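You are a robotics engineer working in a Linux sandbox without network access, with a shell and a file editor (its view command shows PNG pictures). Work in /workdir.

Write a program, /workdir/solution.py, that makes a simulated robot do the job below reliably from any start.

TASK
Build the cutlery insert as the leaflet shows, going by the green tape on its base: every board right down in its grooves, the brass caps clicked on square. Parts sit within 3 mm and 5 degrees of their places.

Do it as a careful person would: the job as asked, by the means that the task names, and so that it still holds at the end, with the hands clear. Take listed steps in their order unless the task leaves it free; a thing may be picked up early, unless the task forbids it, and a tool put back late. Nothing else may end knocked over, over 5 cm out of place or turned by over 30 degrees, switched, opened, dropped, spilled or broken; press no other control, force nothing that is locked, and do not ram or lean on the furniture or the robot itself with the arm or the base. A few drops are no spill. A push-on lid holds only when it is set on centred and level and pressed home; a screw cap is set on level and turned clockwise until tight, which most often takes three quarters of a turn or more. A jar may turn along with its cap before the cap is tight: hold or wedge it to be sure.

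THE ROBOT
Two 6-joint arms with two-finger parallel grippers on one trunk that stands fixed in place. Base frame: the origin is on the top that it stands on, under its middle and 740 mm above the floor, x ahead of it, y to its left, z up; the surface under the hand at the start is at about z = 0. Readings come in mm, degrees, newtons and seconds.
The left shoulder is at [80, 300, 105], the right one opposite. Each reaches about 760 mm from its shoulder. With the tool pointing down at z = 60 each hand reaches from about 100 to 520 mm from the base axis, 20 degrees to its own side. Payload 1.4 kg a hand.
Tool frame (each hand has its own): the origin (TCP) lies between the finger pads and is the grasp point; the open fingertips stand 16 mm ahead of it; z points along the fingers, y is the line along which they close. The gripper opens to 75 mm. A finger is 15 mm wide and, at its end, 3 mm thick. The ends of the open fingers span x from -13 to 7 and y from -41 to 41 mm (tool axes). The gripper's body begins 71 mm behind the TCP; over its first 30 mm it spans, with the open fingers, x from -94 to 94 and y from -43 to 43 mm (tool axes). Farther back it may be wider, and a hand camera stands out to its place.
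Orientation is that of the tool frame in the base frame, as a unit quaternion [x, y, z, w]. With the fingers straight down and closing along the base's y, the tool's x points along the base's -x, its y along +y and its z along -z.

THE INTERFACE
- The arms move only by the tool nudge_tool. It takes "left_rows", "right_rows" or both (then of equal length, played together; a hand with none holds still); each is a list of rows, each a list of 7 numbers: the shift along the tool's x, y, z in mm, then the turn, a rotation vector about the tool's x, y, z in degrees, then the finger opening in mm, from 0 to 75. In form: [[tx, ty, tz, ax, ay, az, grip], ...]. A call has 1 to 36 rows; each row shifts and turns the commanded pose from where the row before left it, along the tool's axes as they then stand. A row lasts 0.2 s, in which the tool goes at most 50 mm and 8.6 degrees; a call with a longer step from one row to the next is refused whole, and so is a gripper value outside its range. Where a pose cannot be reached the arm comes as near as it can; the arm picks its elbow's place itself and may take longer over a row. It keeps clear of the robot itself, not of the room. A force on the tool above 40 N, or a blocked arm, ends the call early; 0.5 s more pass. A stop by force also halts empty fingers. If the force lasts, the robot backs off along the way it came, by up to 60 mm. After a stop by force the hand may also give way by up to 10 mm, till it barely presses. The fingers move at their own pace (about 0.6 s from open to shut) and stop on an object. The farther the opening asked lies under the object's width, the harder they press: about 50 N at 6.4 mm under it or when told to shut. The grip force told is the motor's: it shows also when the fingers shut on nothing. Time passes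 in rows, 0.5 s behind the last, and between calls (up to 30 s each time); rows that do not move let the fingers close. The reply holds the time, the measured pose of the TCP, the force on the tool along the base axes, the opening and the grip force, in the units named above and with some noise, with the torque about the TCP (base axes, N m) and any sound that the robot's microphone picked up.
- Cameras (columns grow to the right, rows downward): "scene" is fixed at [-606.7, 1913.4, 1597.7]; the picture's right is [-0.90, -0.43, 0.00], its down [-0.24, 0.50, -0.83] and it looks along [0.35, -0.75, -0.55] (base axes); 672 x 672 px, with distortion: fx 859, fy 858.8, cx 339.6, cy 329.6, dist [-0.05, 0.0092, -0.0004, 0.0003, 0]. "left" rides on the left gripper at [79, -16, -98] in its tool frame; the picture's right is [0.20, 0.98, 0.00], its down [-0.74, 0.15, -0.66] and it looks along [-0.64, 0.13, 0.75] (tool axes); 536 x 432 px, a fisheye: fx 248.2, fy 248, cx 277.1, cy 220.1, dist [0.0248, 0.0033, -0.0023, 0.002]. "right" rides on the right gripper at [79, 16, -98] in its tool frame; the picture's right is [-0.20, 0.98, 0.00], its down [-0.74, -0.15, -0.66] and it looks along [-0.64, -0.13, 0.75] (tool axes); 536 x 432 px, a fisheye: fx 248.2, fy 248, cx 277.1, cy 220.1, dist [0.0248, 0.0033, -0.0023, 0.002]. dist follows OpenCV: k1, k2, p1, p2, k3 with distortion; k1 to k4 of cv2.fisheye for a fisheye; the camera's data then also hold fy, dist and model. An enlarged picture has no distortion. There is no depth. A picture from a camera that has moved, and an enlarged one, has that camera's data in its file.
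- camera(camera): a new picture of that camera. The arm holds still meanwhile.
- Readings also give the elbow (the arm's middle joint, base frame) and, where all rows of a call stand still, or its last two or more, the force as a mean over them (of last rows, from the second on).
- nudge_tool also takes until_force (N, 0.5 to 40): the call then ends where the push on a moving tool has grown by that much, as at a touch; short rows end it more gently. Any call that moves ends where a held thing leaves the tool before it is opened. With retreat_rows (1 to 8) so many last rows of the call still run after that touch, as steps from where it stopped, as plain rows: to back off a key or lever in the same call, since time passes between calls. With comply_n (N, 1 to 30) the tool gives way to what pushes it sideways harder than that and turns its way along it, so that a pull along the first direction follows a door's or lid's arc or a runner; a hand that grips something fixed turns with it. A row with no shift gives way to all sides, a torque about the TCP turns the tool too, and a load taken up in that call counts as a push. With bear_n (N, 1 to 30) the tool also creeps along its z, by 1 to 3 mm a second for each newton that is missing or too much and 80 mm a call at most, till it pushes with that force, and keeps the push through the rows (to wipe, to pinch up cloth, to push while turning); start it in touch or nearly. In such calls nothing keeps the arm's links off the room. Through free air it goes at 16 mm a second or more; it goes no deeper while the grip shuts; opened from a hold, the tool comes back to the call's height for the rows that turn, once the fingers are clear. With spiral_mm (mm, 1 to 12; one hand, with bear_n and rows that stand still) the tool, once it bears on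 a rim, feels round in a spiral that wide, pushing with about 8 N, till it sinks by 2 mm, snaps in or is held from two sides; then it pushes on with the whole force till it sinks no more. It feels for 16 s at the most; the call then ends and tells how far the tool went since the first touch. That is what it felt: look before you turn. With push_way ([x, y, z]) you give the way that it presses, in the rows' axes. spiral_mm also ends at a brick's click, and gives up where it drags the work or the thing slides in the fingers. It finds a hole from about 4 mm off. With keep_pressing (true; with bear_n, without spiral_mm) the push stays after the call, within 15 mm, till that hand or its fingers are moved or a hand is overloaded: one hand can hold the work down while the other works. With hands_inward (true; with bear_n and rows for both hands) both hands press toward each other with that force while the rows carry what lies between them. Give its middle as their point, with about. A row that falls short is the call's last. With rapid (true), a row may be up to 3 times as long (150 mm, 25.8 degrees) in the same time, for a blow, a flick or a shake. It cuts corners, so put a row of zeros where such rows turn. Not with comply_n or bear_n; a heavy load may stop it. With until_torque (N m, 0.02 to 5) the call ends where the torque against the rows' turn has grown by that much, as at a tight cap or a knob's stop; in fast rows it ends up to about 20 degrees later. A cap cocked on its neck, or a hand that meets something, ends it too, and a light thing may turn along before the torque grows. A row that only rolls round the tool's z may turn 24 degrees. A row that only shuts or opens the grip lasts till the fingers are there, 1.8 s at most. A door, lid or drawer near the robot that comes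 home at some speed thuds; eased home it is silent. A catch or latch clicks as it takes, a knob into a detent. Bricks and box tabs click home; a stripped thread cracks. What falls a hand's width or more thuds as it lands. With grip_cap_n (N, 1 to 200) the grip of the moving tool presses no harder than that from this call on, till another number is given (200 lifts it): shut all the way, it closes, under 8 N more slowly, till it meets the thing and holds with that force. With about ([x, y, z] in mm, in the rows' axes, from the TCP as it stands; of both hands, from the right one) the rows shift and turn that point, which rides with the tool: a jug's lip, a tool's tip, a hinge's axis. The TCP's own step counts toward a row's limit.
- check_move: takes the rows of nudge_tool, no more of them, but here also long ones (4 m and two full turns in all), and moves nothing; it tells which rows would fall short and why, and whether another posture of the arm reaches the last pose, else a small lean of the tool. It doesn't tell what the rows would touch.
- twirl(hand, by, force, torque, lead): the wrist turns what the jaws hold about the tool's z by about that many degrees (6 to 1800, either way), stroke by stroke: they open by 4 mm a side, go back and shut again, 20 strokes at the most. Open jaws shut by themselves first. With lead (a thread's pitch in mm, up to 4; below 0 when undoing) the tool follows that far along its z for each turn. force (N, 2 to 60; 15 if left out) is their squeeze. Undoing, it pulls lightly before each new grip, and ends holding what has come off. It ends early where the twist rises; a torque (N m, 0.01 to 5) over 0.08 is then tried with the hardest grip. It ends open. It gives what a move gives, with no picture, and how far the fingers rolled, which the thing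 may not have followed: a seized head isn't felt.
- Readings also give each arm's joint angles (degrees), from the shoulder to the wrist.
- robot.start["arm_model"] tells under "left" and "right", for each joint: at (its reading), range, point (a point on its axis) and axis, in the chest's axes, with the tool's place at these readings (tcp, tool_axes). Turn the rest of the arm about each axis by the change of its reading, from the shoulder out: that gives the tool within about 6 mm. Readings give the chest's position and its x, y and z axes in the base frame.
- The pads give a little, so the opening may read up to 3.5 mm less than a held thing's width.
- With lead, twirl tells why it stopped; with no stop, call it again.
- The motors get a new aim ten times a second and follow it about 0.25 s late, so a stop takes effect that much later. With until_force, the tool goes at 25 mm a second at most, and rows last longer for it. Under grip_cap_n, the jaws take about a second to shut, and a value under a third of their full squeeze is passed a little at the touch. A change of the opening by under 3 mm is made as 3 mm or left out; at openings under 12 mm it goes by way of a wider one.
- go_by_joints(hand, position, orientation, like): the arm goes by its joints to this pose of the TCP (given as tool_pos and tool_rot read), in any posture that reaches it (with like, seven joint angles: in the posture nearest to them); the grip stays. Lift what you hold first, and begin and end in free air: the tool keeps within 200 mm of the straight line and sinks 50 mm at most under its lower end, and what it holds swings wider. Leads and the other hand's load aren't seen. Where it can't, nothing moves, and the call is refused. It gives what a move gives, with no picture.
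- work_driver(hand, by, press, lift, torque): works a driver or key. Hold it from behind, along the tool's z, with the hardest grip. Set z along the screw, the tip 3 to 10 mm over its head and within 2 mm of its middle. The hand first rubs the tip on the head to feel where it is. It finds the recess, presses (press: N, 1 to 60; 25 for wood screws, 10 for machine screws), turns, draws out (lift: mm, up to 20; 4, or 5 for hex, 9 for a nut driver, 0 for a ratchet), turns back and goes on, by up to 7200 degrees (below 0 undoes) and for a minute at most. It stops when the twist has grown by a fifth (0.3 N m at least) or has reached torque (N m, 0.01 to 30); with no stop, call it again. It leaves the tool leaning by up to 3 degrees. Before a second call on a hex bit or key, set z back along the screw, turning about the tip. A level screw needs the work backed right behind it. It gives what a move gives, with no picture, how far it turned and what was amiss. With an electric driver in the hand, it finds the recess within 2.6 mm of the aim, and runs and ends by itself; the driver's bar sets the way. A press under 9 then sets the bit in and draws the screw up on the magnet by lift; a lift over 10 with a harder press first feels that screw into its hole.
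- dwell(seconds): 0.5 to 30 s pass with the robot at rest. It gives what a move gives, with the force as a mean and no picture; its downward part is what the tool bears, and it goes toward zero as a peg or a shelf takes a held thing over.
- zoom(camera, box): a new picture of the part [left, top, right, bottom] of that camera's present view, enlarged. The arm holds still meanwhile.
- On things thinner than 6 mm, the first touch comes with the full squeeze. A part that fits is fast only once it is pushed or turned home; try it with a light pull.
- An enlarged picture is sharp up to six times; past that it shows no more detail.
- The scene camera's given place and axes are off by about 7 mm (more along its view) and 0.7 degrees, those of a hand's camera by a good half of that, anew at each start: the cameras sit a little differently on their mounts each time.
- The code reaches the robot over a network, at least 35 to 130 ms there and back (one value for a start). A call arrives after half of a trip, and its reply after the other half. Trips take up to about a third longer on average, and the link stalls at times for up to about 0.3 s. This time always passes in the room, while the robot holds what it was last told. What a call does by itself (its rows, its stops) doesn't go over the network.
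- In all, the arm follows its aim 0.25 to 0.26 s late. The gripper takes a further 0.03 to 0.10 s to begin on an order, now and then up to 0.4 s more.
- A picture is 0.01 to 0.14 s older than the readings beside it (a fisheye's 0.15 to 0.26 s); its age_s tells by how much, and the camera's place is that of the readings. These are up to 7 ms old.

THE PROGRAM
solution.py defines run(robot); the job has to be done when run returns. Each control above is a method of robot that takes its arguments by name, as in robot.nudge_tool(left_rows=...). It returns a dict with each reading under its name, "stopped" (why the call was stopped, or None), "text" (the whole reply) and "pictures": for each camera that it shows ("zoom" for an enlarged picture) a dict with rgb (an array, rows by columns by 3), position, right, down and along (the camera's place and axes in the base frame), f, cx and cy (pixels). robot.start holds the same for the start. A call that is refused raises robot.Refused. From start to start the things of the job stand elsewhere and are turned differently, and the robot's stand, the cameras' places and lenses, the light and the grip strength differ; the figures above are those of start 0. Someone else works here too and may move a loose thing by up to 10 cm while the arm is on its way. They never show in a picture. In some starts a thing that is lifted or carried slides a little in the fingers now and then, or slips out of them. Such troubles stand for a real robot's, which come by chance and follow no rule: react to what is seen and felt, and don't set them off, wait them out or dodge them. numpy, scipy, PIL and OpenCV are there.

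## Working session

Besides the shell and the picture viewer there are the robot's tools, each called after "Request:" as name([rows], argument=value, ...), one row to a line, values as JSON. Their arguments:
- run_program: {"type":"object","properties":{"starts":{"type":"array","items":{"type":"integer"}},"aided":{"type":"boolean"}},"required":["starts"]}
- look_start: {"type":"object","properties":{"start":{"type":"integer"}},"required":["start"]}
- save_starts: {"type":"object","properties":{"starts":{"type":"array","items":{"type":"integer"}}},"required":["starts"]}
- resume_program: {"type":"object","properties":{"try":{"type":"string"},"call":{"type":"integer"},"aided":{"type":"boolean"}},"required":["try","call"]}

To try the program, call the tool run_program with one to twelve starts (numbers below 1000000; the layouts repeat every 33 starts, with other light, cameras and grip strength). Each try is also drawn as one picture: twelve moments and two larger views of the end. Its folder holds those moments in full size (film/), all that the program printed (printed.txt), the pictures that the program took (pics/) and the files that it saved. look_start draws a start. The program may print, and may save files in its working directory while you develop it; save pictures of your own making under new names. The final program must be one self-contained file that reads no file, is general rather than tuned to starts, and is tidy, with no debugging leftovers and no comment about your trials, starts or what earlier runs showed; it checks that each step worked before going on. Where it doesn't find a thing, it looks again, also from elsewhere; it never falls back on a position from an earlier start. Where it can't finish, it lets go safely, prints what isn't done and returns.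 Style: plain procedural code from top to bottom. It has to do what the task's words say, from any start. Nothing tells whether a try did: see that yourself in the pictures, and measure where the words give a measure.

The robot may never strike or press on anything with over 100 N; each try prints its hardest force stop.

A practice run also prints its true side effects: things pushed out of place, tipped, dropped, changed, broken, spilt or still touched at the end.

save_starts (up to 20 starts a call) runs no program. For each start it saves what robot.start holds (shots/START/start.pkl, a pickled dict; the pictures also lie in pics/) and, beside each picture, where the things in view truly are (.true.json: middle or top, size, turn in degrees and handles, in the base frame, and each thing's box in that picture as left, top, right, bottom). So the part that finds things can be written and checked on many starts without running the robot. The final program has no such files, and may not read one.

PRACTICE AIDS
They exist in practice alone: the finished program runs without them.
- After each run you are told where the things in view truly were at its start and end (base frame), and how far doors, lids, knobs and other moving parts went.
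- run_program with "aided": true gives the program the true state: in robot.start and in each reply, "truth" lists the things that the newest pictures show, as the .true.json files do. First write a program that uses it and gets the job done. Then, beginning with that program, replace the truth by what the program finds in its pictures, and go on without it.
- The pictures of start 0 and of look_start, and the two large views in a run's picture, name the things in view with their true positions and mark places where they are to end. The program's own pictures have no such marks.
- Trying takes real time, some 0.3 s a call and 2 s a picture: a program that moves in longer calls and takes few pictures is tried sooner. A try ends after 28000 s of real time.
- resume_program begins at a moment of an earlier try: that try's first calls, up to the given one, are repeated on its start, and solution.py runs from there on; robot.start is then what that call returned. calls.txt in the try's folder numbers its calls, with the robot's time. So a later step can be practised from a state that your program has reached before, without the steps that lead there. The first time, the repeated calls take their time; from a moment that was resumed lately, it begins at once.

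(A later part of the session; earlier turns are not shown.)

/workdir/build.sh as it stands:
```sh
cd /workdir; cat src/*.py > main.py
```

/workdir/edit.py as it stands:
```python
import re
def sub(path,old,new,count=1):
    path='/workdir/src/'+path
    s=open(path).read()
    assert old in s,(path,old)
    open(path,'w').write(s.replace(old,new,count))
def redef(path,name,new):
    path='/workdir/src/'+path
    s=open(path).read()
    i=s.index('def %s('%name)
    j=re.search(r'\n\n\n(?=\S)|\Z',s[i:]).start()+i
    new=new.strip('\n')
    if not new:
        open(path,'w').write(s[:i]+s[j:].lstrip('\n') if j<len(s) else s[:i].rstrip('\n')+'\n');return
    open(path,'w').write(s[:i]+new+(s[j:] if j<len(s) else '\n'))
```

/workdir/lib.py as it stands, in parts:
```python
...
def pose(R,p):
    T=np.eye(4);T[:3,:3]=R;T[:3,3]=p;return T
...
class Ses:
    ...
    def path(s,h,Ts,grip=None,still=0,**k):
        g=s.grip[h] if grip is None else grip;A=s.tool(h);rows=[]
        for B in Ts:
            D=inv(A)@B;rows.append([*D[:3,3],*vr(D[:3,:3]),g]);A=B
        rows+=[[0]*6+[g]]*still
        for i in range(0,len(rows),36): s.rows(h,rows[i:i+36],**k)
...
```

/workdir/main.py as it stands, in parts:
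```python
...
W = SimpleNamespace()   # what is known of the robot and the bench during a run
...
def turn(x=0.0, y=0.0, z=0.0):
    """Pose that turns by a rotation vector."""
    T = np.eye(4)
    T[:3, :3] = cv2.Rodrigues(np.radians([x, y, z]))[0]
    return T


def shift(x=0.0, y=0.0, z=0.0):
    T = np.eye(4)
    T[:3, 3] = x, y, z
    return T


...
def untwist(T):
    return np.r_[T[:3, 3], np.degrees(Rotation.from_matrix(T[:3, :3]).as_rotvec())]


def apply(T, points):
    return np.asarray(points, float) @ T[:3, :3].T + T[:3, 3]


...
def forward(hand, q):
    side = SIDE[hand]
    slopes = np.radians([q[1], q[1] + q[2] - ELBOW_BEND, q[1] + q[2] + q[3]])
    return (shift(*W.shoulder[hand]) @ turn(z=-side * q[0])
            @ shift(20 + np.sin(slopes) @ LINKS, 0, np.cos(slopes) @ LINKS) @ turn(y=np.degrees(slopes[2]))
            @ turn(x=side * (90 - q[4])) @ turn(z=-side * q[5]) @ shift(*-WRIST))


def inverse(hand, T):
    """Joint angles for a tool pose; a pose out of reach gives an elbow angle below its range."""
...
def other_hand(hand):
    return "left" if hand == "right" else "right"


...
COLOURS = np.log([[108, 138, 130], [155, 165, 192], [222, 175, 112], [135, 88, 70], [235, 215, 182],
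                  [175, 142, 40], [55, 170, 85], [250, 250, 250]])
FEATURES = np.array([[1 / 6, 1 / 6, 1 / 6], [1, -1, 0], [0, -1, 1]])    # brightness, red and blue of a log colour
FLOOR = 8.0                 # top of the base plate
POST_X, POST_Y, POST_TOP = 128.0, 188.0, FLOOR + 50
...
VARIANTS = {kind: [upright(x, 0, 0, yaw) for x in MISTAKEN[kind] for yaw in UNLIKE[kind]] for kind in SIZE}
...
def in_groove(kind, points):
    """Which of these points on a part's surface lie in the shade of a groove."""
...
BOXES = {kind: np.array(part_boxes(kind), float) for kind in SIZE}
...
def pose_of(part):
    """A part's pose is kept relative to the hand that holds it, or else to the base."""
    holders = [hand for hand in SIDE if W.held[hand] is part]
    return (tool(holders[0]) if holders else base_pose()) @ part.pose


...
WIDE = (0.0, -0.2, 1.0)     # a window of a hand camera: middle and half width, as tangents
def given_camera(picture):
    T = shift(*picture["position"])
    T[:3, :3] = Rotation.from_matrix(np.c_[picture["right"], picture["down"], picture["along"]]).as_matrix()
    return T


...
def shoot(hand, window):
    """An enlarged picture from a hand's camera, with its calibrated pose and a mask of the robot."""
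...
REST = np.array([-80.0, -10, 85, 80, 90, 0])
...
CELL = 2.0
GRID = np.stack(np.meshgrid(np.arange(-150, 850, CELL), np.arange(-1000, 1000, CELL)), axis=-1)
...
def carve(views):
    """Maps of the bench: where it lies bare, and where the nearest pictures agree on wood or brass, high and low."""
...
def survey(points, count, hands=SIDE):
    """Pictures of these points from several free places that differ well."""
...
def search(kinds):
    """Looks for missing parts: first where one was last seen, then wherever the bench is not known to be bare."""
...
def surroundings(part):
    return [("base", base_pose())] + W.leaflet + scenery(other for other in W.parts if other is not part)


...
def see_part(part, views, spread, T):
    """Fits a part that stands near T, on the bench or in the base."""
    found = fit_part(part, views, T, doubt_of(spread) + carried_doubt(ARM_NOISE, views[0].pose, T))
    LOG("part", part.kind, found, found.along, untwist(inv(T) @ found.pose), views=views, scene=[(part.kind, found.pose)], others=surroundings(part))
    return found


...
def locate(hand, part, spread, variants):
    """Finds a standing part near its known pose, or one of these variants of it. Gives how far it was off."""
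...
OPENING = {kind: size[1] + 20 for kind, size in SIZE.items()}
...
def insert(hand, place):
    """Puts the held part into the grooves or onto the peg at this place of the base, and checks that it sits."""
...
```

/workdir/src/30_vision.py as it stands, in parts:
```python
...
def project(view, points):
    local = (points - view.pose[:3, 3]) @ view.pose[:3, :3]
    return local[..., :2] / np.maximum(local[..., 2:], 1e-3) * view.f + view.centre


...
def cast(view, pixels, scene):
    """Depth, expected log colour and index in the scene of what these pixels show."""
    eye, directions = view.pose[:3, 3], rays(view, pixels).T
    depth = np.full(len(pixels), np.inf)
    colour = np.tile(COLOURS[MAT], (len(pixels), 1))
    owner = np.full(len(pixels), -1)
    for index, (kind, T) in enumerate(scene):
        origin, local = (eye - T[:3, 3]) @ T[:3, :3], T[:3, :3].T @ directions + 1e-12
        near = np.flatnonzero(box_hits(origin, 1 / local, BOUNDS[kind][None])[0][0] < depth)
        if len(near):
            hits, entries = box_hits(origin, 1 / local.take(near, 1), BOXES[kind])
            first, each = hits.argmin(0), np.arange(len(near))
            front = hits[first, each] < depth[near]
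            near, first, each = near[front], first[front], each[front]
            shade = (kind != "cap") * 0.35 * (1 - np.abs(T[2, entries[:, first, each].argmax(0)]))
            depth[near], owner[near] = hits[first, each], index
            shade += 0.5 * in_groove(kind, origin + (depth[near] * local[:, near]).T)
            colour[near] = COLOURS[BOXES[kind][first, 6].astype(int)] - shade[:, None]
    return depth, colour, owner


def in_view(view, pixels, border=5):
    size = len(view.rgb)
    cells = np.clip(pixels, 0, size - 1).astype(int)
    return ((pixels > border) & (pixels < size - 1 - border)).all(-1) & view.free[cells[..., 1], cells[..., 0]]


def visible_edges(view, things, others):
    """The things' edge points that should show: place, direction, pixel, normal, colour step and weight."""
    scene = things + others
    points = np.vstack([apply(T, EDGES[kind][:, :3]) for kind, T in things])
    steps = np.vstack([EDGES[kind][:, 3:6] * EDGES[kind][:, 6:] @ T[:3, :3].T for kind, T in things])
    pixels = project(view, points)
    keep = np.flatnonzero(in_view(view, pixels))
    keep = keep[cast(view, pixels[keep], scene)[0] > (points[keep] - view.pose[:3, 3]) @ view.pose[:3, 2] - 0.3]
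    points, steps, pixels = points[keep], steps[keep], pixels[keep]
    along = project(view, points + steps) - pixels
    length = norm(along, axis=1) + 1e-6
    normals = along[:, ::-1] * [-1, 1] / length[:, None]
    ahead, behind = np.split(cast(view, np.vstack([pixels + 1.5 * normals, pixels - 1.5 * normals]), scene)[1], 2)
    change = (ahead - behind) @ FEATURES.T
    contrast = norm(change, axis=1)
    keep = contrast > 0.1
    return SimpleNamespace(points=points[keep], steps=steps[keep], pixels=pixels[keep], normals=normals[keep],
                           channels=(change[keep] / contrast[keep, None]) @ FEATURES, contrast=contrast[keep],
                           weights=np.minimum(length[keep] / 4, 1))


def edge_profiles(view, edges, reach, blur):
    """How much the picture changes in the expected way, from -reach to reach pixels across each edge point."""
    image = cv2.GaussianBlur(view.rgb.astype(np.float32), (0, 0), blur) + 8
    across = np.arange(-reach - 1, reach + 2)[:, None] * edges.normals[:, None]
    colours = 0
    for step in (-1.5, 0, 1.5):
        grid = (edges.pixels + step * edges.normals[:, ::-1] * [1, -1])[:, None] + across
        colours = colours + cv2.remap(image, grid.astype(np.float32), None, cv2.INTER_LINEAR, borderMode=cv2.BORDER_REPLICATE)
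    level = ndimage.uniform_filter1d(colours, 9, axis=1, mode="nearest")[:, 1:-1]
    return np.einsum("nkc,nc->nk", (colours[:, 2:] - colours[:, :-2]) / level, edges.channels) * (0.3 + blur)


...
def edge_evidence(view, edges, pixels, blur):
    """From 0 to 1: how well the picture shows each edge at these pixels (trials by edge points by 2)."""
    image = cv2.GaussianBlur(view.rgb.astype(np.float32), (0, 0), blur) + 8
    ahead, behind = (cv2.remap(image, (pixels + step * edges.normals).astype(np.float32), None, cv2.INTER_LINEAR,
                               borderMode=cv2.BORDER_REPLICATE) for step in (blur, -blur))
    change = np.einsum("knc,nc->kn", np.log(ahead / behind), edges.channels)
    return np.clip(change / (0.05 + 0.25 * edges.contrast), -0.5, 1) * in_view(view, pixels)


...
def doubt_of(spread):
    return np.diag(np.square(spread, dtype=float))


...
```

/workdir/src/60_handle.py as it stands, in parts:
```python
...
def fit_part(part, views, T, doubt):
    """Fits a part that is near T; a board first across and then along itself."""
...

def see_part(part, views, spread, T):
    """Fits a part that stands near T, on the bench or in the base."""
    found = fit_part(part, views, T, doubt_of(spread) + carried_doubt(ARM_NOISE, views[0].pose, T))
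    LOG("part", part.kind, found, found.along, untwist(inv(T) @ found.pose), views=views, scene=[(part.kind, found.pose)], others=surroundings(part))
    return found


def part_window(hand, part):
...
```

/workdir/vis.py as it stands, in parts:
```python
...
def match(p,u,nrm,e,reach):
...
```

View /tmp/m.jpg

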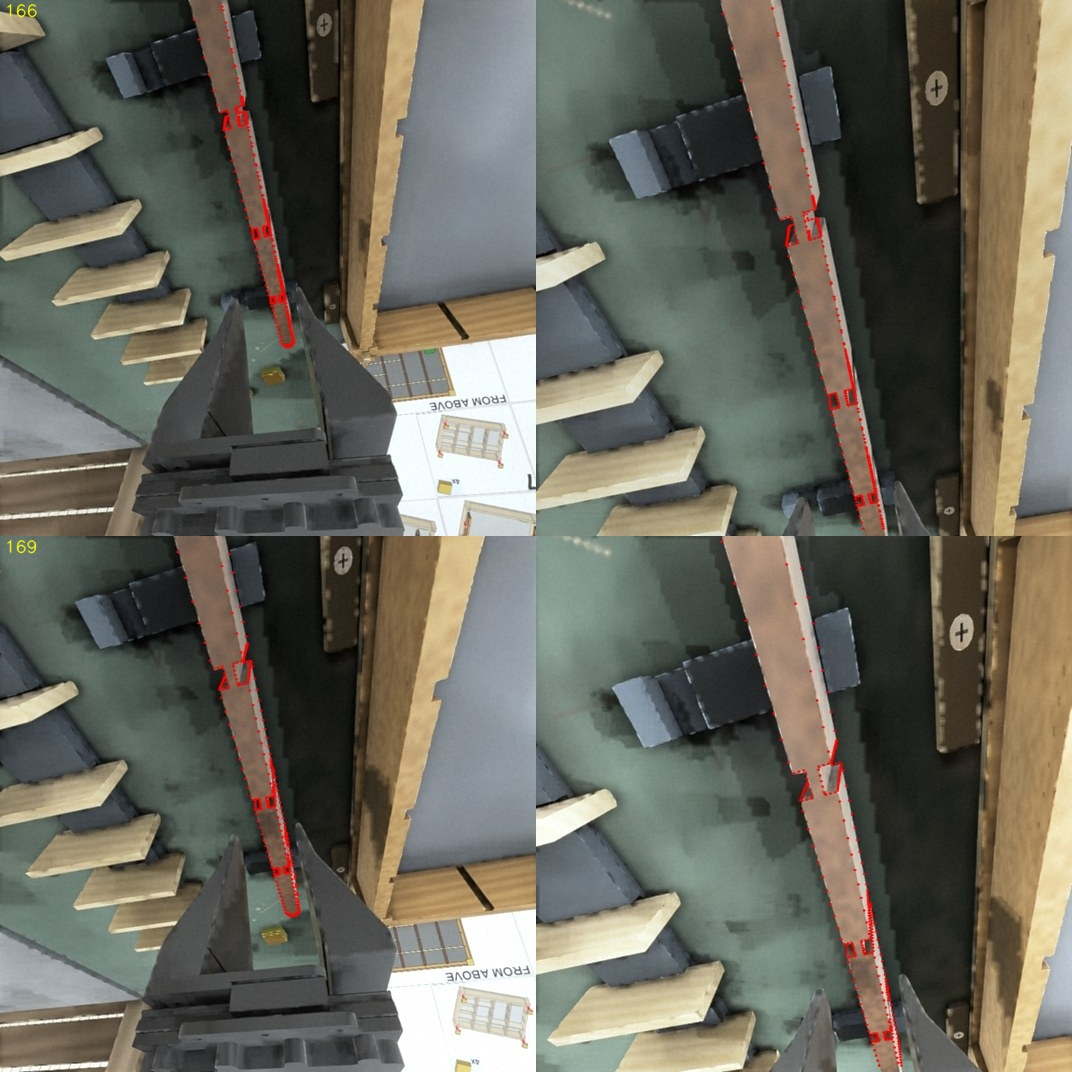

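```bash
cd /workdir
cat > bench.py <<'E'
"""rebuild locate cases (views, W state, part) from run folders"""
import sys; sys.path.insert(0,'/workdir')
import main,pickle,cv2,numpy as np,dev,os,re,json,glob
from main import *
dev.SAVE[0]=False
def load_view(run,n,hand,opening):
    j=json.load(open('/workdir/runs/%s/pics/%03d_zoom.json'%(run,n)));j['rgb']=cv2.imread('/workdir/runs/%s/pics/%03d_zoom.png'%(run,n))[...,::-1].copy()
    T=given_camera(j)@inv(W.mount[hand]);q=inverse(hand,T)
    W.reading=dict(W.reading);W.reading[hand+'_joint angles']=np.insert(q,2,0);W.reading[hand+'_tool_pos']=T[:3,3];W.reading[hand+'_tool_rot']=Rotation.from_matrix(T[:3,:3]).as_quat();W.reading[hand+'_opening']=opening
    o=other_hand(hand);W.reading[o+'_joint angles']=np.insert(REST,2,0);To=forward(o,REST);W.reading[o+'_tool_pos']=To[:3,3];W.reading[o+'_tool_rot']=Rotation.from_matrix(To[:3,:3]).as_quat()
    class R:
        def zoom(s,**k): return {'pictures':{'zoom':j}}
    W.robot=R()
    return shoot(hand,WIDE)
def cases(run):
    log=open('/workdir/runs/%s/log.txt'%run).read().split('\n')
    calls=[l.split() for l in open('/workdir/runs/%s/calls.txt'%run)]
    ck=None
    for l in log:
        m=re.search(r'checkpoint (\d+)',l)
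        if m: ck=int(m[1]);searched=False
        if ' search ' in l: searched=True
        m=re.match(r'(\d+)\s+plan (.*?) \[(.*?)\] (left|right)',l)
        if m and not searched:
            vars(W).update(pickle.load(open('/workdir/runs/%s/ck/%04d.pkl'%(run,ck),'rb')))
            kind,pos,hand=m[2],np.array(m[3].split(),float),m[4]
            part=min([p for p in W.parts if p.kind==kind],key=lambda p:norm(pose_of(p)[:3,3]-pos))
            z=[int(c[0]) for c in calls[ck:] if c[3]=='zoom'][:4]
            if len(z)==4:
                yield '%s@%d'%(run,ck),part,hand,[[load_view(run,n,hand,OPENING[kind]) for n in z[i:i+2]] for i in (0,2)]
if __name__=='__main__':
    out=[]
    for run in sys.argv[1:]:
        for name,part,hand,pairs in cases(run):
            d={k:v for k,v in vars(W).items() if k not in ('robot','lens','bare','bench')}
            out.append((name,[i for i,p in enumerate(W.parts) if p is part][0],hand,pairs,pickle.dumps(d)))
    pickle.dump(out,open('/tmp/locate.pkl','wb'));print(len(out))
E
cd /tmp/o; python /workdir/bench.py 021_start2 021_start3 022_start0
cat > /tmp/b1.py <<'E'
import sys; sys.path.insert(0,'/workdir')
from bench import *
res=[]
for name,i,hand,pairs,d in pickle.load(open('/tmp/locate.pkl','rb')):
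    vars(W).update(pickle.loads(d));part=W.parts[i];T=pose_of(part)
    f=[see_part(part,pairs[0],(7,7,2,1,1,3),T@v) for v in VARIANTS[part.kind]]
    T1=f[0].pose@turn(x=-np.degrees(np.arcsin(f[0].pose[2,1])))
    g=see_part(part,pairs[1],(2,2,1,.5,.5,1),T1)
    off=see_part(part,pairs[1],(2,2,1,.5,.5,1),T1@shift(17,0,0)).quality,see_part(part,pairs[1],(2,2,1,.5,.5,1),T1@shift(0,19,0)).quality
    print(name[4:],part.kind[:5],'q',np.array([x.quality for x in f]),'roll %.1f'%np.degrees(np.arcsin(f[0].pose[2,1])),'| 2nd %.2f %.2f'%(g.share,g.along),untwist(inv(T1)@g.pose).round(1),np.array(off))
    res.append([f[0].quality,max([x.quality for x in f[1:]],default=0),g.quality,*off])
print(np.mean(res,0),np.min(res,0),np.max(res,0))
E
python /tmp/b1.py
```

```text
Traceback (most recent call last):
  File "/workdir/bench.py", line 34, in <module>
    for name,part,hand,pairs in cases(run):
                                ~~~~~^^^^^
  File "/workdir/bench.py", line 30, in cases
    yield '%s@%d'%(run,ck),part,hand,[[load_view(run,n,hand,OPENING[kind]) for n in z[i:i+2]] for i in (0,2)]
                                       ~~~~~~~~~^^^^^^^^^^^^^^^^^^^^^^^^^^
  File "/workdir/bench.py", line 7, in load_view
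    j=json.load(open('/workdir/runs/%s/pics/%03d_zoom.json'%(run,n)));j['rgb']=cv2.imread('/workdir/runs/%s/pics/%03d_zoom.png'%(run,n))[...,::-1].copy()
                ~~~~^^^^^^^^^^^^^^^^^^^^^^^^^^^^^^^^^^^^^^^^^^^^^^^^
FileNotFoundError: [Errno 2] No such file or directory: '/workdir/runs/021_start2/pics/172_zoom.json'
Traceback (most recent call last):
  File "/tmp/b1.py", line 4, in <module>
    for name,i,hand,pairs,d in pickle.load(open('/tmp/locate.pkl','rb')):
                                           ~~~~^^^^^^^^^^^^^^^^^^^^^^^^
FileNotFoundError: [Errno 2] No such file or directory: '/tmp/locate.pkl'
```

```bash
cd /workdir; ls runs/021_start2/pics | grep png | awk -F_ '$1>165 && $1<185' | tr '\n' ' '; sed -n 168,184p runs/021_start2/calls.txt | tr '\n' ';'; grep -m1 checkpoint runs/021_start2/log.txt
```

```text
169_zoom.png 171_zoom.png 173_zoom.png 176_zoom.png 178_zoom.png 180_zoom.png 182_zoom.png 168 452.0 s nudge_tool;169 457.0 s nudge_tool;170 464.9 s nudge_tool;171 465.9 s nudge_tool;172 465.9 s zoom;173 466.1 s zoom;174 471.4 s nudge_tool;175 471.5 s zoom;176 471.6 s zoom;177 474.2 s nudge_tool;178 475.8 s nudge_tool;179 478.4 s nudge_tool;180 478.5 s zoom;181 486.7 s nudge_tool;182 487.7 s nudge_tool;183 487.8 s zoom;184 487.9 s zoom;442  checkpoint 167 real 411
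```

```bash
cd /workdir; for r in 021_start2 021_start3 022_start0; do ls runs/$r/pics | grep -c zoom.png; grep -c zoom runs/$r/calls.txt; done; python - <<'E'
s=open('/workdir/bench.py').read()
s=s.replace("z=[int(c[0]) for c in calls[ck:] if c[3]=='zoom'][:4]","k=sum(c[3]=='zoom' for c in calls[:ck]);z=sorted(int(os.path.basename(f).split('_')[0]) for f in glob.glob('/workdir/runs/%s/pics/*_zoom.png'%run))[k:k+4]")
open('/workdir/bench.py','w').write(s)
E
cd /tmp/o; python /workdir/bench.py 021_start2 021_start3 022_start0; python /tmp/b1.py
```

```text
354
354
265
265
250
250
25
start2@167 long  q [0.79 0.26 0.29 0.29 0.71 0.25] roll -0.4 | 2nd 0.94 0.72 [-0.4 -0.5  0.9 -0.2 -0.4 -0.1] [0.21 0.03]
start2@211 long  q [0.83 0.29 0.39 0.3  0.73 0.28] roll -0.2 | 2nd 0.95 0.62 [-0.6 -0.8  1.2 -0.   0.3 -0.1] [0.22 0.05]
start2@268 short q [0.91 0.51 0.26 0.2  0.64 0.22] roll 0.2 | 2nd 0.92 0.92 [ 0.  -0.6 -0.3  0.7  0.  -0.1] [0.17 0.04]
start2@322 short q [0.88 0.22 0.41 0.24 0.7  0.2 ] roll -0.2 | 2nd 1.00 0.86 [-0.2 -0.4 -0.3 -0.  -0.1  0. ] [0.29 0.01]
start2@368 short q [0.82 0.27 0.64 0.21 0.39 0.24] roll 0.3 | 2nd 0.96 0.74 [ 0.3  0.4 -0.5  0.2  0.1  0.1] [0.18 0.  ]
start2@405 divid q [0.69 0.32 0.63] roll 0.5 | 2nd 0.92 0.76 [ 0.3  0.1 -0.2  0.3 -0.  -0. ] [0.16 0.02]
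start2@441 divid q [0.47 0.23 0.42] roll 0.3 | 2nd 0.63 0.56 [ 0.1  0.4 -0.   0.  -0.  -0.1] [0.11 0.  ]
start2@480 divid q [0.7  0.34 0.61] roll -1.9 | 2nd 0.83 0.74 [ 0.5  0.8 -0.1 -0.3 -0.2  0.4] [0.12 0.  ]
start2@524 slat q [0.77] roll 0.6 | 2nd 0.95 0.77 [ 0.7 -0.3 -0.   0.6 -0.  -0.1] [0.21 0.02]
start2@597 slat q [0.72] roll 0.5 | 2nd 0.95 0.65 [ 0.8 -1.  -0.5  0.5 -0.1 -0. ] [0.19 0.08]
start3@167 long  q [0.52 0.21 0.23 0.23 0.51 0.22] roll 3.6 | 2nd 0.60 0.30 [ 0.3 -1.1  0.2 -0.4 -0.2  0. ] [0.18 0.21]
start3@214 long  q [0.65 0.18 0.21 0.22 0.63 0.19] roll -0.5 | 2nd 0.89 0.64 [-0.2 -0.9 -0.2 -0.6 -0.1 -0.1] [0.23 0.02]
start3@287 short q [0.49 0.17 0.25 0.17 0.37 0.18] roll -0.3 | 2nd 0.77 0.33 [ 0.4 -1.1  0.4 -0.3  0.1 -0. ] [0.2  0.09]
start3@329 short q [0.73 0.22 0.37 0.25 0.61 0.21] roll 0.5 | 2nd 0.96 0.74 [-0.5  0.3 -0.4  0.5 -0.2  0.1] [0.25 0.01]
start3@354 short q [0.44 0.17 0.34 0.14 0.26 0.12] roll 1.1 | 2nd 0.62 0.41 [-0.1  0.7  0.   0.4 -0.1  0.1] [0.11 0.  ]
start3@399 divid q [0.51 0.26 0.41] roll 0.4 | 2nd 0.71 0.57 [ 1.   0.2 -0.9  0.8 -0.5 -0.1] [0.11 0.02]
start3@436 divid q [0.6  0.38 0.5 ] roll -5.4 | 2nd 0.63 0.50 [-0.1 -0.2  0.5 -0.6 -0.1  0. ] [0.06 0.06]
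start0@120 long  q [0.44 0.22 0.21 0.21 0.42 0.21] roll -1.0 | 2nd 0.81 0.33 [-0.5 -0.   0.5  2.8  0.2  0.1] [0.23 0.05]
start0@182 long  q [0.62 0.15 0.29 0.18 0.55 0.17] roll -3.5 | 2nd 0.65 0.65 [-1.4 -0.4  0.2  1.9  0.1 -0. ] [0.13 0.02]
start0@230 short q [0.77 0.56 0.26 0.24 0.6  0.29] roll 2.3 | 2nd 0.89 0.80 [-0.1 -1.2  0.   2.5  0.2 -0.2] [0.18 0.01]
start0@256 short q [0.49 0.22 0.3  0.11 0.42 0.14] roll -3.9 | 2nd 0.71 0.43 [ 0.4 -0.5 -0.5  1.4 -0.  -0.1] [0.11 0.  ]
start0@295 short q [0.59 0.22 0.33 0.22 0.43 0.19] roll -0.9 | 2nd 0.82 0.62 [ 0.1 -0.8 -1.1 -0.5 -0.3  0. ] [0.19 0.01]
start0@321 short q [0.96 0.22 0.79 0.22 0.38 0.24] roll -1.5 | 2nd 0.99 0.92 [-0.  -0.3 -0.1 -1.3  0.  -0. ] [0.25 0.01]
start0@372 divid q [0.42 0.34 0.32] roll 4.3 | 2nd 0.33 0.24 [ 0.3 -0.7  0.1  0.1 -0.1  0.2] [0.05 0.07]
start0@430 divid q [0.37 0.37 0.31] roll 3.6 | 2nd 0.36 0.23 [-0.1 -0.3  0.2  0.1 -0.1  0.1] [0.05 0.06]
[0.65 0.49 0.59 0.17 0.04] [0.37 0.   0.15 0.05 0.  ] [0.96 0.79 0.94 0.29 0.21]
```

```bash
cd /tmp/o; cat > /tmp/b2.py <<'E'
import sys; sys.path.insert(0,'/workdir')
from bench import *
rows=[]
for name,i,hand,pairs,d in pickle.load(open('/tmp/locate.pkl','rb')):
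    vars(W).update(pickle.loads(d));part=W.parts[i];T=pose_of(part)
    f=see_part(part,pairs[0],(7,7,2,.1,1,3),T);T1=f.pose@turn(x=-np.degrees(np.arcsin(f.pose[2,1])))
    for p in W.parts:
        if p.kind=='cap':continue
        v=pairs[0][0];Tp=T1 if p is part else pose_of(p);L,w,h=SIZE[p.kind]
        if p is not part: 
            g=see_part(p,[v],(3,3,1,.1,.3,1),Tp)
            if g.quality<0.4: continue
            Tp=g.pose
        im=np.log(cv2.GaussianBlur(v.rgb.astype(np.float32),(0,0),.6)+8)
        s=np.sign(apply(inv(Tp),v.pose[:3,3])[1])
        xs=np.linspace(-.42*L,.42*L,31);xs=xs[np.abs((xs+30)%(94 if 'long' in p.kind else 60)-30)>7]
        top=apply(Tp,np.c_[xs,0*xs,0*xs]);side=apply(Tp,np.c_[xs,0*xs+s*w/2,0*xs-h*.45])
        a,b=project(v,top),project(v,side);sc=[(p.kind,Tp)]+surroundings(p)
        wide=norm(project(v,side+s*Tp[:3,1]*0)-project(v,apply(Tp,np.c_[xs,0*xs+s*w/2,0*xs])),axis=1)
        ok=in_view(v,a)&in_view(v,b)&(cast(v,a,sc)[2]==0)&(cast(v,b,sc)[2]==0)
        for k in np.flatnonzero(ok):
            dd=side[k]-v.pose[:3,3];c=abs(dd@Tp[:3,1])/norm(dd)
            rows.append((name[4:10],MATERIAL[p.kind],c,*(im[int(b[k,1]+.5),int(b[k,0]+.5)]-im[int(a[k,1]+.5),int(a[k,0]+.5)])@FEATURES.T))
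for st in ('start0','start2','start3'):
  for m in (OAK,WALNUT,BEECH):
    R=np.array([r[2:] for r in rows if r[0]==st and r[1]==m])
    if len(R): print(st,m,*['%.2f:%s'%(hi,np.median(R[(R[:,0]>lo)&(R[:,0]<hi),1:],0).round(2)) for lo,hi in zip((.02,.06,.1,.15,.22,.35),(.06,.1,.15,.22,.35,1)) if ((R[:,0]>lo)&(R[:,0]<hi)).sum()>4])
E
python /tmp/b2.py | sed 's/  */ /g'
```

```text
start0 2 0.06:[-0.24 -0.05 0.09] 0.10:[-0.12 -0.05 0.09] 0.22:[-0.12 -0.02 0.07] 0.35:[-0.25 0.02 -0.01] 1.00:[-0.2 0.02 -0.01]
start0 3 0.06:[ 0.04 -0.14 0.1 ] 0.35:[-0.42 -0.03 -0.03] 1.00:[-0.64 0.05 -0.11]
start0 4 0.10:[-0.21 0.03 0.03] 0.22:[-0.2 0.04 -0.03] 0.35:[-0.17 0.03 -0.01] 1.00:[-0.24 0.04 -0.07]
start2 2 0.06:[-0.34 0. 0.06] 0.10:[-0.21 -0.03 0.13] 0.15:[-0.27 0.02 0.07] 0.22:[-0.27 0.06 0. ] 0.35:[-0.32 0.08 -0.09] 1.00:[-0.31 0.09 -0.11]
start2 3 0.06:[-0.07 -0.13 0.08] 0.10:[-0.34 -0.08 0.03] 0.35:[-0.5 0.06 -0.1 ] 1.00:[-0.72 0.17 -0.29]
start2 4 0.06:[-0.43 0.02 -0.02] 0.15:[-0.3 0.04 -0.05] 0.22:[-0.28 0.05 -0.08] 0.35:[-0.31 0.05 -0.08] 1.00:[-0.34 0.06 -0.07]
start3 2 0.06:[-0.47 -0.04 0.13] 0.10:[ 0.02 -0.07 0.18] 0.35:[-0.79 -0.04 0.08] 1.00:[-0.31 0.05 -0.03]
start3 3 0.06:[-0.44 -0.15 0.01] 0.10:[ 0.09 -0.19 0.15] 1.00:[-0.69 -0.11 -0.04]
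start3 4 0.35:[-0.16 0.06 -0.06] 1.00:[-0.19 0.07 -0.08]
```

```bash
cd /workdir; cat > /tmp/e.py <<'E'
import sys; sys.path.insert(0,'/workdir')
from edit import *
sub('30_vision.py','''            shade = (kind != "cap") * 0.35 * (1 - np.abs(T[2, entries[:, first, each].argmax(0)]))
            depth[near], owner[near] = hits[first, each], index
            shade += 0.5 * in_groove(kind, origin + (depth[near] * local[:, near]).T)
            colour[near] = COLOURS[BOXES[kind][first, 6].astype(int)] - shade[:, None]
''','''            depth[near], owner[near], face = hits[first, each], index, entries[:, first, each].argmax(0)
            shade = 0.45 * (1 - np.abs(T[2, face])) * (kind != "cap")
            sheen = 85 * (1 - np.abs(local[face, near]) / norm(local[:, near], axis=0)) ** 10
            groove = 0.5 * in_groove(kind, origin + (depth[near] * local[:, near]).T)
            light = np.exp(COLOURS[BOXES[kind][first, 6].astype(int)] - (shade + groove)[:, None])
            colour[near] = np.log(light + (sheen * (kind != "cap"))[:, None])
''')
E
python /tmp/e.py; sh build.sh; cd /tmp/o; python /tmp/b1.py
```

```text
start2@167 long  q [0.7  0.21 0.23 0.22 0.66 0.2 ] roll -0.9 | 2nd 0.70 0.82 [-0.3 -0.8  0.2 -0.3  0.2 -0.1] [0.16 0.01]
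start2@211 long  q [0.64 0.19 0.3  0.22 0.56 0.18] roll -0.1 | 2nd 0.75 0.81 [ 0.1 -0.7 -0.3 -0.1  0.3 -0.1] [0.16 0.02]
start2@268 short q [0.64 0.54 0.22 0.18 0.54 0.3 ] roll 0.8 | 2nd 0.74 0.58 [ 0.  -0.6 -0.3  0.9 -0.  -0.1] [0.12 0.04]
start2@322 short q [0.66 0.21 0.29 0.23 0.53 0.2 ] roll 0.3 | 2nd 0.80 0.85 [-0.3 -0.5  0.1  0.5  0.1  0.1] [0.23 0.01]
start2@368 short q [0.71 0.22 0.6  0.18 0.36 0.23] roll 0.3 | 2nd 0.88 0.78 [ 0.4  0.5 -0.2  0.2 -0.1  0.1] [0.15 0.  ]
start2@405 divid q [0.74 0.35 0.69] roll 1.1 | 2nd 0.89 0.83 [ 0.3  0.  -0.3  0.9 -0.1 -0.1] [0.17 0.02]
start2@441 divid q [0.57 0.28 0.51] roll -0.3 | 2nd 0.75 0.62 [ 0.2  0.4 -0.1 -0.2 -0.1  0. ] [0.13 0.  ]
start2@480 divid q [0.81 0.33 0.75] roll -0.6 | 2nd 0.95 0.79 [ 0.4  1.   0.  -0.5 -0.1  0.2] [0.16 0.  ]
start2@524 slat q [0.58] roll 0.6 | 2nd 0.86 0.55 [ 0.8 -0.4  0.   0.7  0.1 -0.1] [0.21 0.02]
start2@597 slat q [0.57] roll 0.4 | 2nd 0.83 0.52 [ 1.2 -1.1 -0.1  0.5 -0.1 -0. ] [0.16 0.07]
start3@167 long  q [0.52 0.28 0.25 0.27 0.53 0.28] roll 5.0 | 2nd 0.69 0.28 [ 0.7 -0.5 -0.2 -0.2 -0.4 -0.1] [0.18 0.21]
start3@214 long  q [0.61 0.23 0.29 0.28 0.58 0.24] roll 3.4 | 2nd 0.91 0.54 [-0.4 -1.1  0.6  0.8  0.1 -0.1] [0.25 0.02]
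start3@287 short q [0.59 0.24 0.22 0.23 0.51 0.23] roll 3.8 | 2nd 0.82 0.32 [ 0.7 -1.1  0.2  1.2 -0.1 -0.2] [0.23 0.03]
start3@329 short q [0.68 0.2  0.31 0.23 0.55 0.2 ] roll 1.8 | 2nd 0.93 0.72 [-1.1 -0.3  1.2  1.7  0.6  0.2] [0.25 0.01]
start3@354 short q [0.54 0.23 0.45 0.22 0.33 0.22] roll 0.9 | 2nd 0.84 0.43 [-0.2  0.5 -0.3  0.7  0.2  0.1] [0.16 0.  ]
start3@399 divid q [0.46 0.26 0.43] roll 2.6 | 2nd 0.69 0.57 [ 0.2 -0.4  1.1  1.5  0.7 -0. ] [0.1  0.02]
start3@436 divid q [0.66 0.38 0.57] roll -5.4 | 2nd 0.73 0.54 [-0.1 -0.2  0.5 -0.5 -0.1  0. ] [0.08 0.06]
start0@120 long  q [0.26 0.22 0.19 0.19 0.37 0.23] roll 0.9 | 2nd 0.76 0.45 [ 0.5  1.9 -1.   1.6 -0.1 -0.2] [0.17 0.11]
start0@182 long  q [0.69 0.21 0.25 0.25 0.68 0.21] roll 1.8 | 2nd 0.81 0.69 [-0.9 -0.5 -0.2  1.8  0.  -0.1] [0.18 0.01]
start0@230 short q [0.69 0.55 0.26 0.25 0.57 0.36] roll 3.3 | 2nd 0.83 0.72 [-0.  -1.   0.1  3.2  0.  -0.2] [0.11 0.01]
start0@256 short q [0.56 0.24 0.3  0.2  0.5  0.23] roll 1.5 | 2nd 0.84 0.48 [ 0.4 -0.4 -0.3  1.3 -0.1 -0. ] [0.18 0.  ]
start0@295 short q [0.65 0.18 0.29 0.17 0.5  0.16] roll -0.1 | 2nd 0.91 0.70 [-0.5 -1.4  1.1  0.5  0.5  0.1] [0.22 0.  ]
start0@321 short q [0.91 0.21 0.79 0.21 0.23 0.18] roll -0.9 | 2nd 0.95 0.91 [-0.1 -0.2 -0.5 -0.9  0.2  0. ] [0.25 0.01]
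start0@372 divid q [0.42 0.4  0.33] roll 3.6 | 2nd 0.54 0.35 [ 0.4 -0.7  0.4 -0.  -0.3  0. ] [0.08 0.07]
start0@430 divid q [0.49 0.42 0.32] roll 4.4 | 2nd 0.55 0.33 [ 0.1 -0.4  0.6  0.  -0.2 -0. ] [0.08 0.03]
[0.61 0.51 0.59 0.17 0.03] [0.26 0.   0.29 0.08 0.  ] [0.91 0.79 0.9  0.25 0.21]
```

```bash
cd /workdir; cat > /tmp/e.py <<'E'
import sys; sys.path.insert(0,'/workdir')
from edit import *
sub('30_vision.py','''            shade = 0.45 * (1 - np.abs(T[2, face])) * (kind != "cap")
            sheen = 85 * (1 - np.abs(local[face, near]) / norm(local[:, near], axis=0)) ** 10
            groove = 0.5 * in_groove(kind, origin + (depth[near] * local[:, near]).T)
            light = np.exp(COLOURS[BOXES[kind][first, 6].astype(int)] - (shade + groove)[:, None])
            colour[near] = np.log(light + (sheen * (kind != "cap"))[:, None])
''','''            shade = 0.35 * (1 - np.abs(T[2, face])) + 0.5 * in_groove(kind, origin + (depth[near] * local[:, near]).T)
            colour[near] = COLOURS[BOXES[kind][first, 6].astype(int)] - (kind != "cap") * shade[:, None]
            grazed[near] = np.abs(local[face, near]) < PAR[0] * norm(local[:, near], axis=0)
''')
sub('30_vision.py','''    owner = np.full(len(pixels), -1)
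''','''    grazed = np.zeros(len(pixels), bool)
''')
sub('30_vision.py','''depth[near], owner[near], face = hits[first, each], index, entries''','''depth[near], face = hits[first, each], entries''')
sub('30_vision.py','''    for index, (kind, T) in enumerate(scene):''','''    for kind, T in scene:''')
sub('30_vision.py','''    return depth, colour, owner''','''    return depth, colour, grazed''')
sub('30_vision.py','''"""Depth, expected log colour and index in the scene of what these pixels show."""''','''"""Depth and expected log colour of what these pixels show, and whether it is seen at a grazing angle."""''')
sub('30_vision.py','''    ahead, behind = np.split(cast(view, np.vstack([pixels + 1.5 * normals, pixels - 1.5 * normals]), scene)[1], 2)
    change = (ahead - behind) @ FEATURES.T
''','''    _, colours, grazed = cast(view, np.vstack([pixels + 1.5 * normals, pixels - 1.5 * normals]), scene)
    change = np.subtract(*np.split(colours, 2)) @ FEATURES.T
    glossy = np.subtract(*np.split(1.0 * grazed, 2)) * (norm(change[:, 1:], axis=1) < 0.01)
''')
sub('30_vision.py','''contrast=contrast[keep],''','''contrast=contrast[keep], glossy=glossy[keep],''')
sub('30_vision.py','''    return np.einsum("nkc,nc->nk", (colours[:, 2:] - colours[:, :-2]) / level, edges.channels) * (0.3 + blur)
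''','''    change = (colours[:, 2:] - colours[:, :-2]) / level * (0.3 + blur)
    return np.maximum(np.einsum("nkc,nc->nk", change, edges.channels), change @ SHEEN * edges.glossy[:, None] * PAR[1])
''')
sub('30_vision.py','''    change = np.einsum("knc,nc->kn", np.log(ahead / behind), edges.channels)
''','''    change = np.einsum("knc,nc->kn", np.log(ahead / behind), edges.channels)
    change = np.where(edges.glossy, np.maximum(change, np.log(ahead / behind) @ SHEEN * edges.glossy * PAR[1]), change)
''')
sub('20_parts.py','''FLOOR = 8.0''','''SHEEN = np.array([0.7, -0.5, 0.5]) @ FEATURES       # wood may gleam like this where it is seen at a grazing angle
PAR = [0.15, 1.0]
FLOOR = 8.0''')
s=open('/tmp/b1.py').read()
s=s.replace("res=[]","res=[];main.PAR[:]=eval(sys.argv[1])").replace("    print(name[4:]","    if len(sys.argv)>2: print(name[4:]").replace("*off])","*off,abs(np.degrees(np.arcsin(f[0].pose[2,1]))),f[0].quality-max([x.quality for x in f[1:]],default=0)])")
open('/tmp/b1.py','w').write(s)
E
python /tmp/e.py; sh build.sh; grep -n "cast(" main.py; cd /tmp/o; python /tmp/b1.py "[0,0]" & python /tmp/b1.py "[.15,1]" v; wait; python /tmp/b1.py "[.25,1]" &  python /tmp/b1.py "[.15,2]"; wait
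```

```text
356:def cast(view, pixels, scene):
390:    keep = keep[cast(view, pixels[keep], scene)[0] > (points[keep] - view.pose[:3, 3]) @ view.pose[:3, 2] - 0.3]
395:    _, colours, grazed = cast(view, np.vstack([pixels + 1.5 * normals, pixels - 1.5 * normals]), scene)
start2@167 long  q [0.78 0.27 0.29 0.32 0.71 0.26] roll -0.4 | 2nd 0.92 0.72 [-0.4 -0.5  0.9 -0.2 -0.5 -0.1] [0.21 0.03]
start2@211 long  q [0.83 0.3  0.39 0.3  0.73 0.28] roll -0.2 | 2nd 0.95 0.62 [-0.6 -0.8  1.2 -0.   0.3 -0.1] [0.22 0.05]
start2@268 short q [0.89 0.54 0.25 0.19 0.64 0.25] roll 0.2 | 2nd 0.92 0.92 [-0.  -0.6 -0.3  0.7  0.  -0.1] [0.17 0.04]
start2@322 short q [0.88 0.22 0.43 0.25 0.7  0.21] roll -0.2 | 2nd 0.99 0.86 [-0.2 -0.4 -0.3 -0.  -0.1  0. ] [0.29 0.01]
start2@368 short q [0.82 0.27 0.63 0.22 0.4  0.27] roll 0.3 | 2nd 0.93 0.75 [ 0.2  0.4 -0.5  0.2  0.1  0.1] [0.29 0.  ]
start2@405 divid q [0.7  0.37 0.64] roll 0.5 | 2nd 0.90 0.76 [ 0.3  0.1 -0.3  0.3 -0.  -0.1] [0.18 0.03]
start2@441 divid q [0.48 0.34 0.44] roll 0.1 | 2nd 0.72 0.56 [ 0.2  0.4 -0.1  0.  -0.1  0. ] [0.15 0.  ]
start2@480 divid q [0.69 0.34 0.65] roll -1.9 | 2nd 0.94 0.76 [ 0.4  0.8 -0.1 -0.3 -0.2  0.4] [0.17 0.  ]
start2@524 slat q [0.77] roll 0.6 | 2nd 0.95 0.77 [ 0.7 -0.3 -0.   0.6 -0.  -0.1] [0.21 0.02]
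start2@597 slat q [0.72] roll 0.5 | 2nd 0.95 0.65 [ 0.8 -1.  -0.5  0.5 -0.1 -0. ] [0.19 0.08]
start3@167 long  q [0.52 0.21 0.23 0.23 0.51 0.22] roll 3.6 | 2nd 0.60 0.30 [ 0.3 -1.1  0.2 -0.4 -0.2  0. ] [0.17 0.2 ]
start3@214 long  q [0.66 0.19 0.21 0.21 0.63 0.19] roll -0.5 | 2nd 0.89 0.64 [-0.3 -0.9 -0.2 -0.5 -0.1 -0.1] [0.23 0.02]
start3@287 short q [0.49 0.16 0.25 0.18 0.37 0.2 ] roll -0.3 | 2nd 0.77 0.33 [ 0.4 -1.1  0.4 -0.3  0.1 -0. ] [0.21 0.09]
start3@329 short q [0.73 0.22 0.39 0.27 0.61 0.21] roll 0.5 | 2nd 0.95 0.74 [-0.5  0.3 -0.4  0.5 -0.2  0.1] [0.24 0.01]
start3@354 short q [0.51 0.25 0.4  0.23 0.34 0.2 ] roll 0.9 | 2nd 0.85 0.38 [-0.2  0.5 -0.3  0.6  0.2  0.1] [0.15 0.  ]
start3@399 divid q [0.51 0.31 0.43] roll 0.7 | 2nd 0.72 0.59 [ 1.   0.1 -0.8  0.9 -0.5 -0.1] [0.12 0.02]
start3@436 divid q [0.67 0.39 0.57] roll -5.4 | 2nd 0.70 0.50 [-0.1 -0.2  0.5 -0.5 -0.1  0. ] [0.08 0.06]
start0@120 long  q [0.44 0.21 0.21 0.21 0.42 0.23] roll -1.0 | 2nd 0.82 0.36 [-0.4 -0.   0.3  2.8  0.2  0.1] [0.23 0.06]
start0@182 long  q [0.67 0.22 0.28 0.26 0.64 0.23] roll -3.5 | 2nd 0.84 0.65 [-1.6 -0.3  0.3  1.7  0.1 -0.1] [0.16 0.02]
start0@230 short q [0.77 0.57 0.26 0.24 0.6  0.31] roll 2.3 | 2nd 0.89 0.80 [-0.1 -1.2  0.   2.5  0.2 -0.2] [0.18 0.01]
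start0@256 short q [0.5  0.25 0.32 0.22 0.4  0.22] roll -4.0 | 2nd 0.85 0.45 [ 0.4 -0.3 -0.5  1.2  0.1 -0.2] [0.19 0.  ]
start0@295 short q [0.6  0.23 0.35 0.23 0.43 0.2 ] roll -0.9 | 2nd 0.82 0.62 [ 0.1 -0.8 -1.1 -0.5 -0.3  0. ] [0.19 0.01]
start0@321 short q [0.96 0.24 0.79 0.22 0.38 0.24] roll -1.5 | 2nd 0.99 0.92 [-0.  -0.3 -0.1 -1.3  0.  -0. ] [0.26 0.01]
start0@372 divid q [0.48 0.41 0.35] roll 4.3 | 2nd 0.52 0.30 [-0.1 -0.6 -0.4  0.2 -0.1  0.1] [0.08 0.07]
start0@430 divid q [0.49 0.41 0.36] roll 4.4 | 2nd 0.55 0.28 [-0.2 -0.3  0.1  0.2 -0.1 -0. ] [0.08 0.06]
[0.66 0.51 0.62 0.19 0.04 1.55 0.15] [0.44 0.   0.27 0.08 0.   0.13 0.01] [0.96 0.79 0.94 0.29 0.2  5.37 0.77]
[0.65 0.5  0.59 0.17 0.04 1.52 0.15] [0.37 0.   0.15 0.05 0.   0.16 0.  ] [0.96 0.79 0.94 0.29 0.2  5.37 0.77]
[0.66 0.51 0.63 0.19 0.04 1.54 0.15] [0.44 0.   0.28 0.08 0.   0.13 0.01] [0.96 0.79 0.94 0.29 0.23 5.37 0.77]
[0.66 0.51 0.62 0.19 0.03 1.55 0.15] [0.44 0.   0.29 0.08 0.   0.   0.01] [0.95 0.79 0.92 0.3  0.2  5.37 0.77]
```

```bash
cd /workdir; cat > /tmp/e.py <<'E'
import sys; sys.path.insert(0,'/workdir')
from edit import *
sub('30_vision.py','PAR[0]','0.2');sub('30_vision.py',' * PAR[1]','');sub('30_vision.py',' * PAR[1]','');sub('20_parts.py','PAR = [0.15, 1.0]\n','')
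redef('60_handle.py','see_part','''
def see_part(part, views, spread, T):
    """Fits a part that rests near T. The spread is that of its shifts and turns, in its own frame."""
    found = fit_part(part, views, T, doubt_of(spread))
    LOG("part", part.kind, found, found.along, untwist(inv(T) @ found.pose), views=views, scene=[(part.kind, found.pose)], others=surroundings(part))
    return found
''')
E
python /tmp/e.py; sh build.sh; cd /tmp/o; sed -i 's/;main.PAR.*//; s/(7,7,2,1,1,3)/(7,7,2.2,.02,1,3)/; s/(2,2,1,.5,.5,1)/(2.3,2.3,1.4,.02,.6,1)/g' /tmp/b1.py; python /tmp/b1.py 0 v > /tmp/b1.txt &
cat > /tmp/t8.py <<'E'
import sys; sys.path.insert(0,'/workdir')
from bench import *
f=sys.argv[1]
V,TR,Wd=pickle.load(open('/workdir/runs/%s/dump/survey.pkl'%f,'rb'));vars(W).update(Wd)
m=carve(V)
im=np.zeros((*GRID.shape[:2],3),np.uint8);im[m.bare]=(60,60,60);im[m.low]=(0,160,255);im[m.tall]=(255,255,255)
for v in V: cv2.circle(im,tuple(((v.pose[:2,3]-GRID[0,0])/CELL).astype(int)),3,(0,0,255) if v.hand=='left' else (255,80,0),-1)
cv2.imwrite('/tmp/m.png',cv2.resize(np.rot90(im[100:900,50:])[:,::-1].copy(),None,fx=1.5,fy=1.5,interpolation=cv2.INTER_NEAREST))
E
python /tmp/t8.py 022_start5; wait; cat /tmp/b1.txt
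```

```text
start2@167 long  q [0.73 0.26 0.32 0.33 0.63 0.25] roll -0.0 | 2nd 0.93 0.63 [-0.4 -0.5  0.5 -0.  -0.6 -0.1] [0.21 0.06]
start2@211 long  q [0.81 0.29 0.39 0.29 0.71 0.27] roll -0.0 | 2nd 0.94 0.58 [-0.9 -0.8  1.   0.   0.4 -0.1] [0.22 0.02]
start2@268 short q [0.81 0.54 0.25 0.2  0.62 0.26] roll 0.0 | 2nd 0.90 0.91 [-0.  -0.6 -0.3  0.   0.  -0.1] [0.16 0.04]
start2@322 short q [0.87 0.23 0.42 0.26 0.69 0.22] roll -0.0 | 2nd 0.99 0.87 [-0.1 -0.4 -0.4 -0.  -0.2  0. ] [0.29 0.01]
start2@368 short q [0.78 0.27 0.63 0.22 0.4  0.27] roll 0.0 | 2nd 0.92 0.76 [ 0.2  0.4 -0.5  0.   0.1  0.1] [0.19 0.  ]
start2@405 divid q [0.72 0.36 0.64] roll -0.0 | 2nd 0.89 0.78 [ 0.3  0.1 -0.4  0.  -0.1 -0.1] [0.18 0.02]
start2@441 divid q [0.48 0.25 0.45] roll 0.0 | 2nd 0.72 0.57 [ 0.2  0.4 -0.1  0.  -0.1  0. ] [0.14 0.  ]
start2@480 divid q [0.66 0.27 0.63] roll -0.0 | 2nd 0.93 0.75 [ 0.4  0.9 -0.  -0.  -0.1  0.2] [0.17 0.  ]
start2@524 slat q [0.79] roll 0.0 | 2nd 0.95 0.75 [ 0.8 -0.3  0.   0.   0.2 -0.1] [0.21 0.02]
start2@597 slat q [0.74] roll 0.0 | 2nd 0.95 0.74 [ 0.9 -1.  -0.5  0.   0.  -0. ] [0.19 0.08]
start3@167 long  q [0.31 0.12 0.18 0.16 0.31 0.13] roll -0.0 | 2nd 0.64 0.29 [ 0.6 -1.  -0.3 -0.  -0.3 -0.1] [0.18 0.19]
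start3@214 long  q [0.59 0.17 0.21 0.24 0.57 0.19] roll -0.0 | 2nd 0.88 0.64 [-0.2 -0.9 -0.4 -0.  -0.2 -0.1] [0.22 0.01]
start3@287 short q [0.49 0.18 0.26 0.17 0.36 0.18] roll -0.0 | 2nd 0.77 0.34 [ 0.3 -1.1  0.5 -0.   0.1 -0. ] [0.21 0.08]
start3@329 short q [0.7  0.23 0.37 0.26 0.6  0.22] roll 0.0 | 2nd 0.91 0.75 [-0.6  0.2 -0.1  0.  -0.   0.1] [0.22 0.01]
start3@354 short q [0.41 0.21 0.3  0.22 0.28 0.19] roll 0.0 | 2nd 0.75 0.39 [-0.2  0.5 -0.4  0.   0.1  0.1] [0.15 0.  ]
start3@399 divid q [0.49 0.32 0.42] roll 0.0 | 2nd 0.71 0.57 [ 1.   0.2 -0.8  0.  -0.5 -0.1] [0.12 0.02]
start3@436 divid q [0.39 0.19 0.36] roll -0.0 | 2nd 0.75 0.50 [ 0.  -0.2  0.3 -0.   0.  -0. ] [0.1  0.06]
start0@120 long  q [0.38 0.23 0.19 0.2  0.38 0.23] roll 0.0 | 2nd 0.49 0.20 [-0.4  1.   0.6  0.   0.2  0.6] [0.13 0.06]
start0@182 long  q [0.42 0.11 0.17 0.15 0.41 0.12] roll 0.0 | 2nd 0.67 0.67 [-2.   0.6  1.8  0.   0.3  0.6] [0.16 0.01]
start0@230 short q [0.58 0.34 0.19 0.15 0.43 0.14] roll 0.0 | 2nd 0.72 0.81 [-0.  -1.2 -0.   0.  -0.3 -0.2] [0.12 0.01]
start0@256 short q [0.42 0.18 0.24 0.17 0.34 0.15] roll -0.0 | 2nd 0.69 0.41 [ 0.3 -0.2  0.1  0.  -0.1 -0.1] [0.16 0.  ]
start0@295 short q [0.59 0.23 0.32 0.24 0.46 0.21] roll -0.0 | 2nd 0.78 0.60 [ 0.3 -0.5 -1.4 -0.  -0.4 -0. ] [0.19 0.01]
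start0@321 short q [0.73 0.15 0.57 0.13 0.31 0.2 ] roll 0.0 | 2nd 0.80 0.92 [-0.1 -0.2 -0.2 -0.   0.1  0. ] [0.22 0.01]
start0@372 divid q [0.28 0.25 0.2 ] roll 0.0 | 2nd 0.55 0.32 [-0.1 -0.6 -0.4  0.  -0.   0.1] [0.08 0.06]
start0@430 divid q [0.3  0.27 0.21] roll 0.0 | 2nd 0.57 0.28 [-0.3 -0.3  0.1  0.  -0.1 -0. ] [0.08 0.05]
[0.58 0.44 0.59 0.17 0.03 0.   0.14] [0.28 0.   0.22 0.08 0.   0.   0.  ] [0.87 0.71 0.9  0.29 0.19 0.01 0.79]
```

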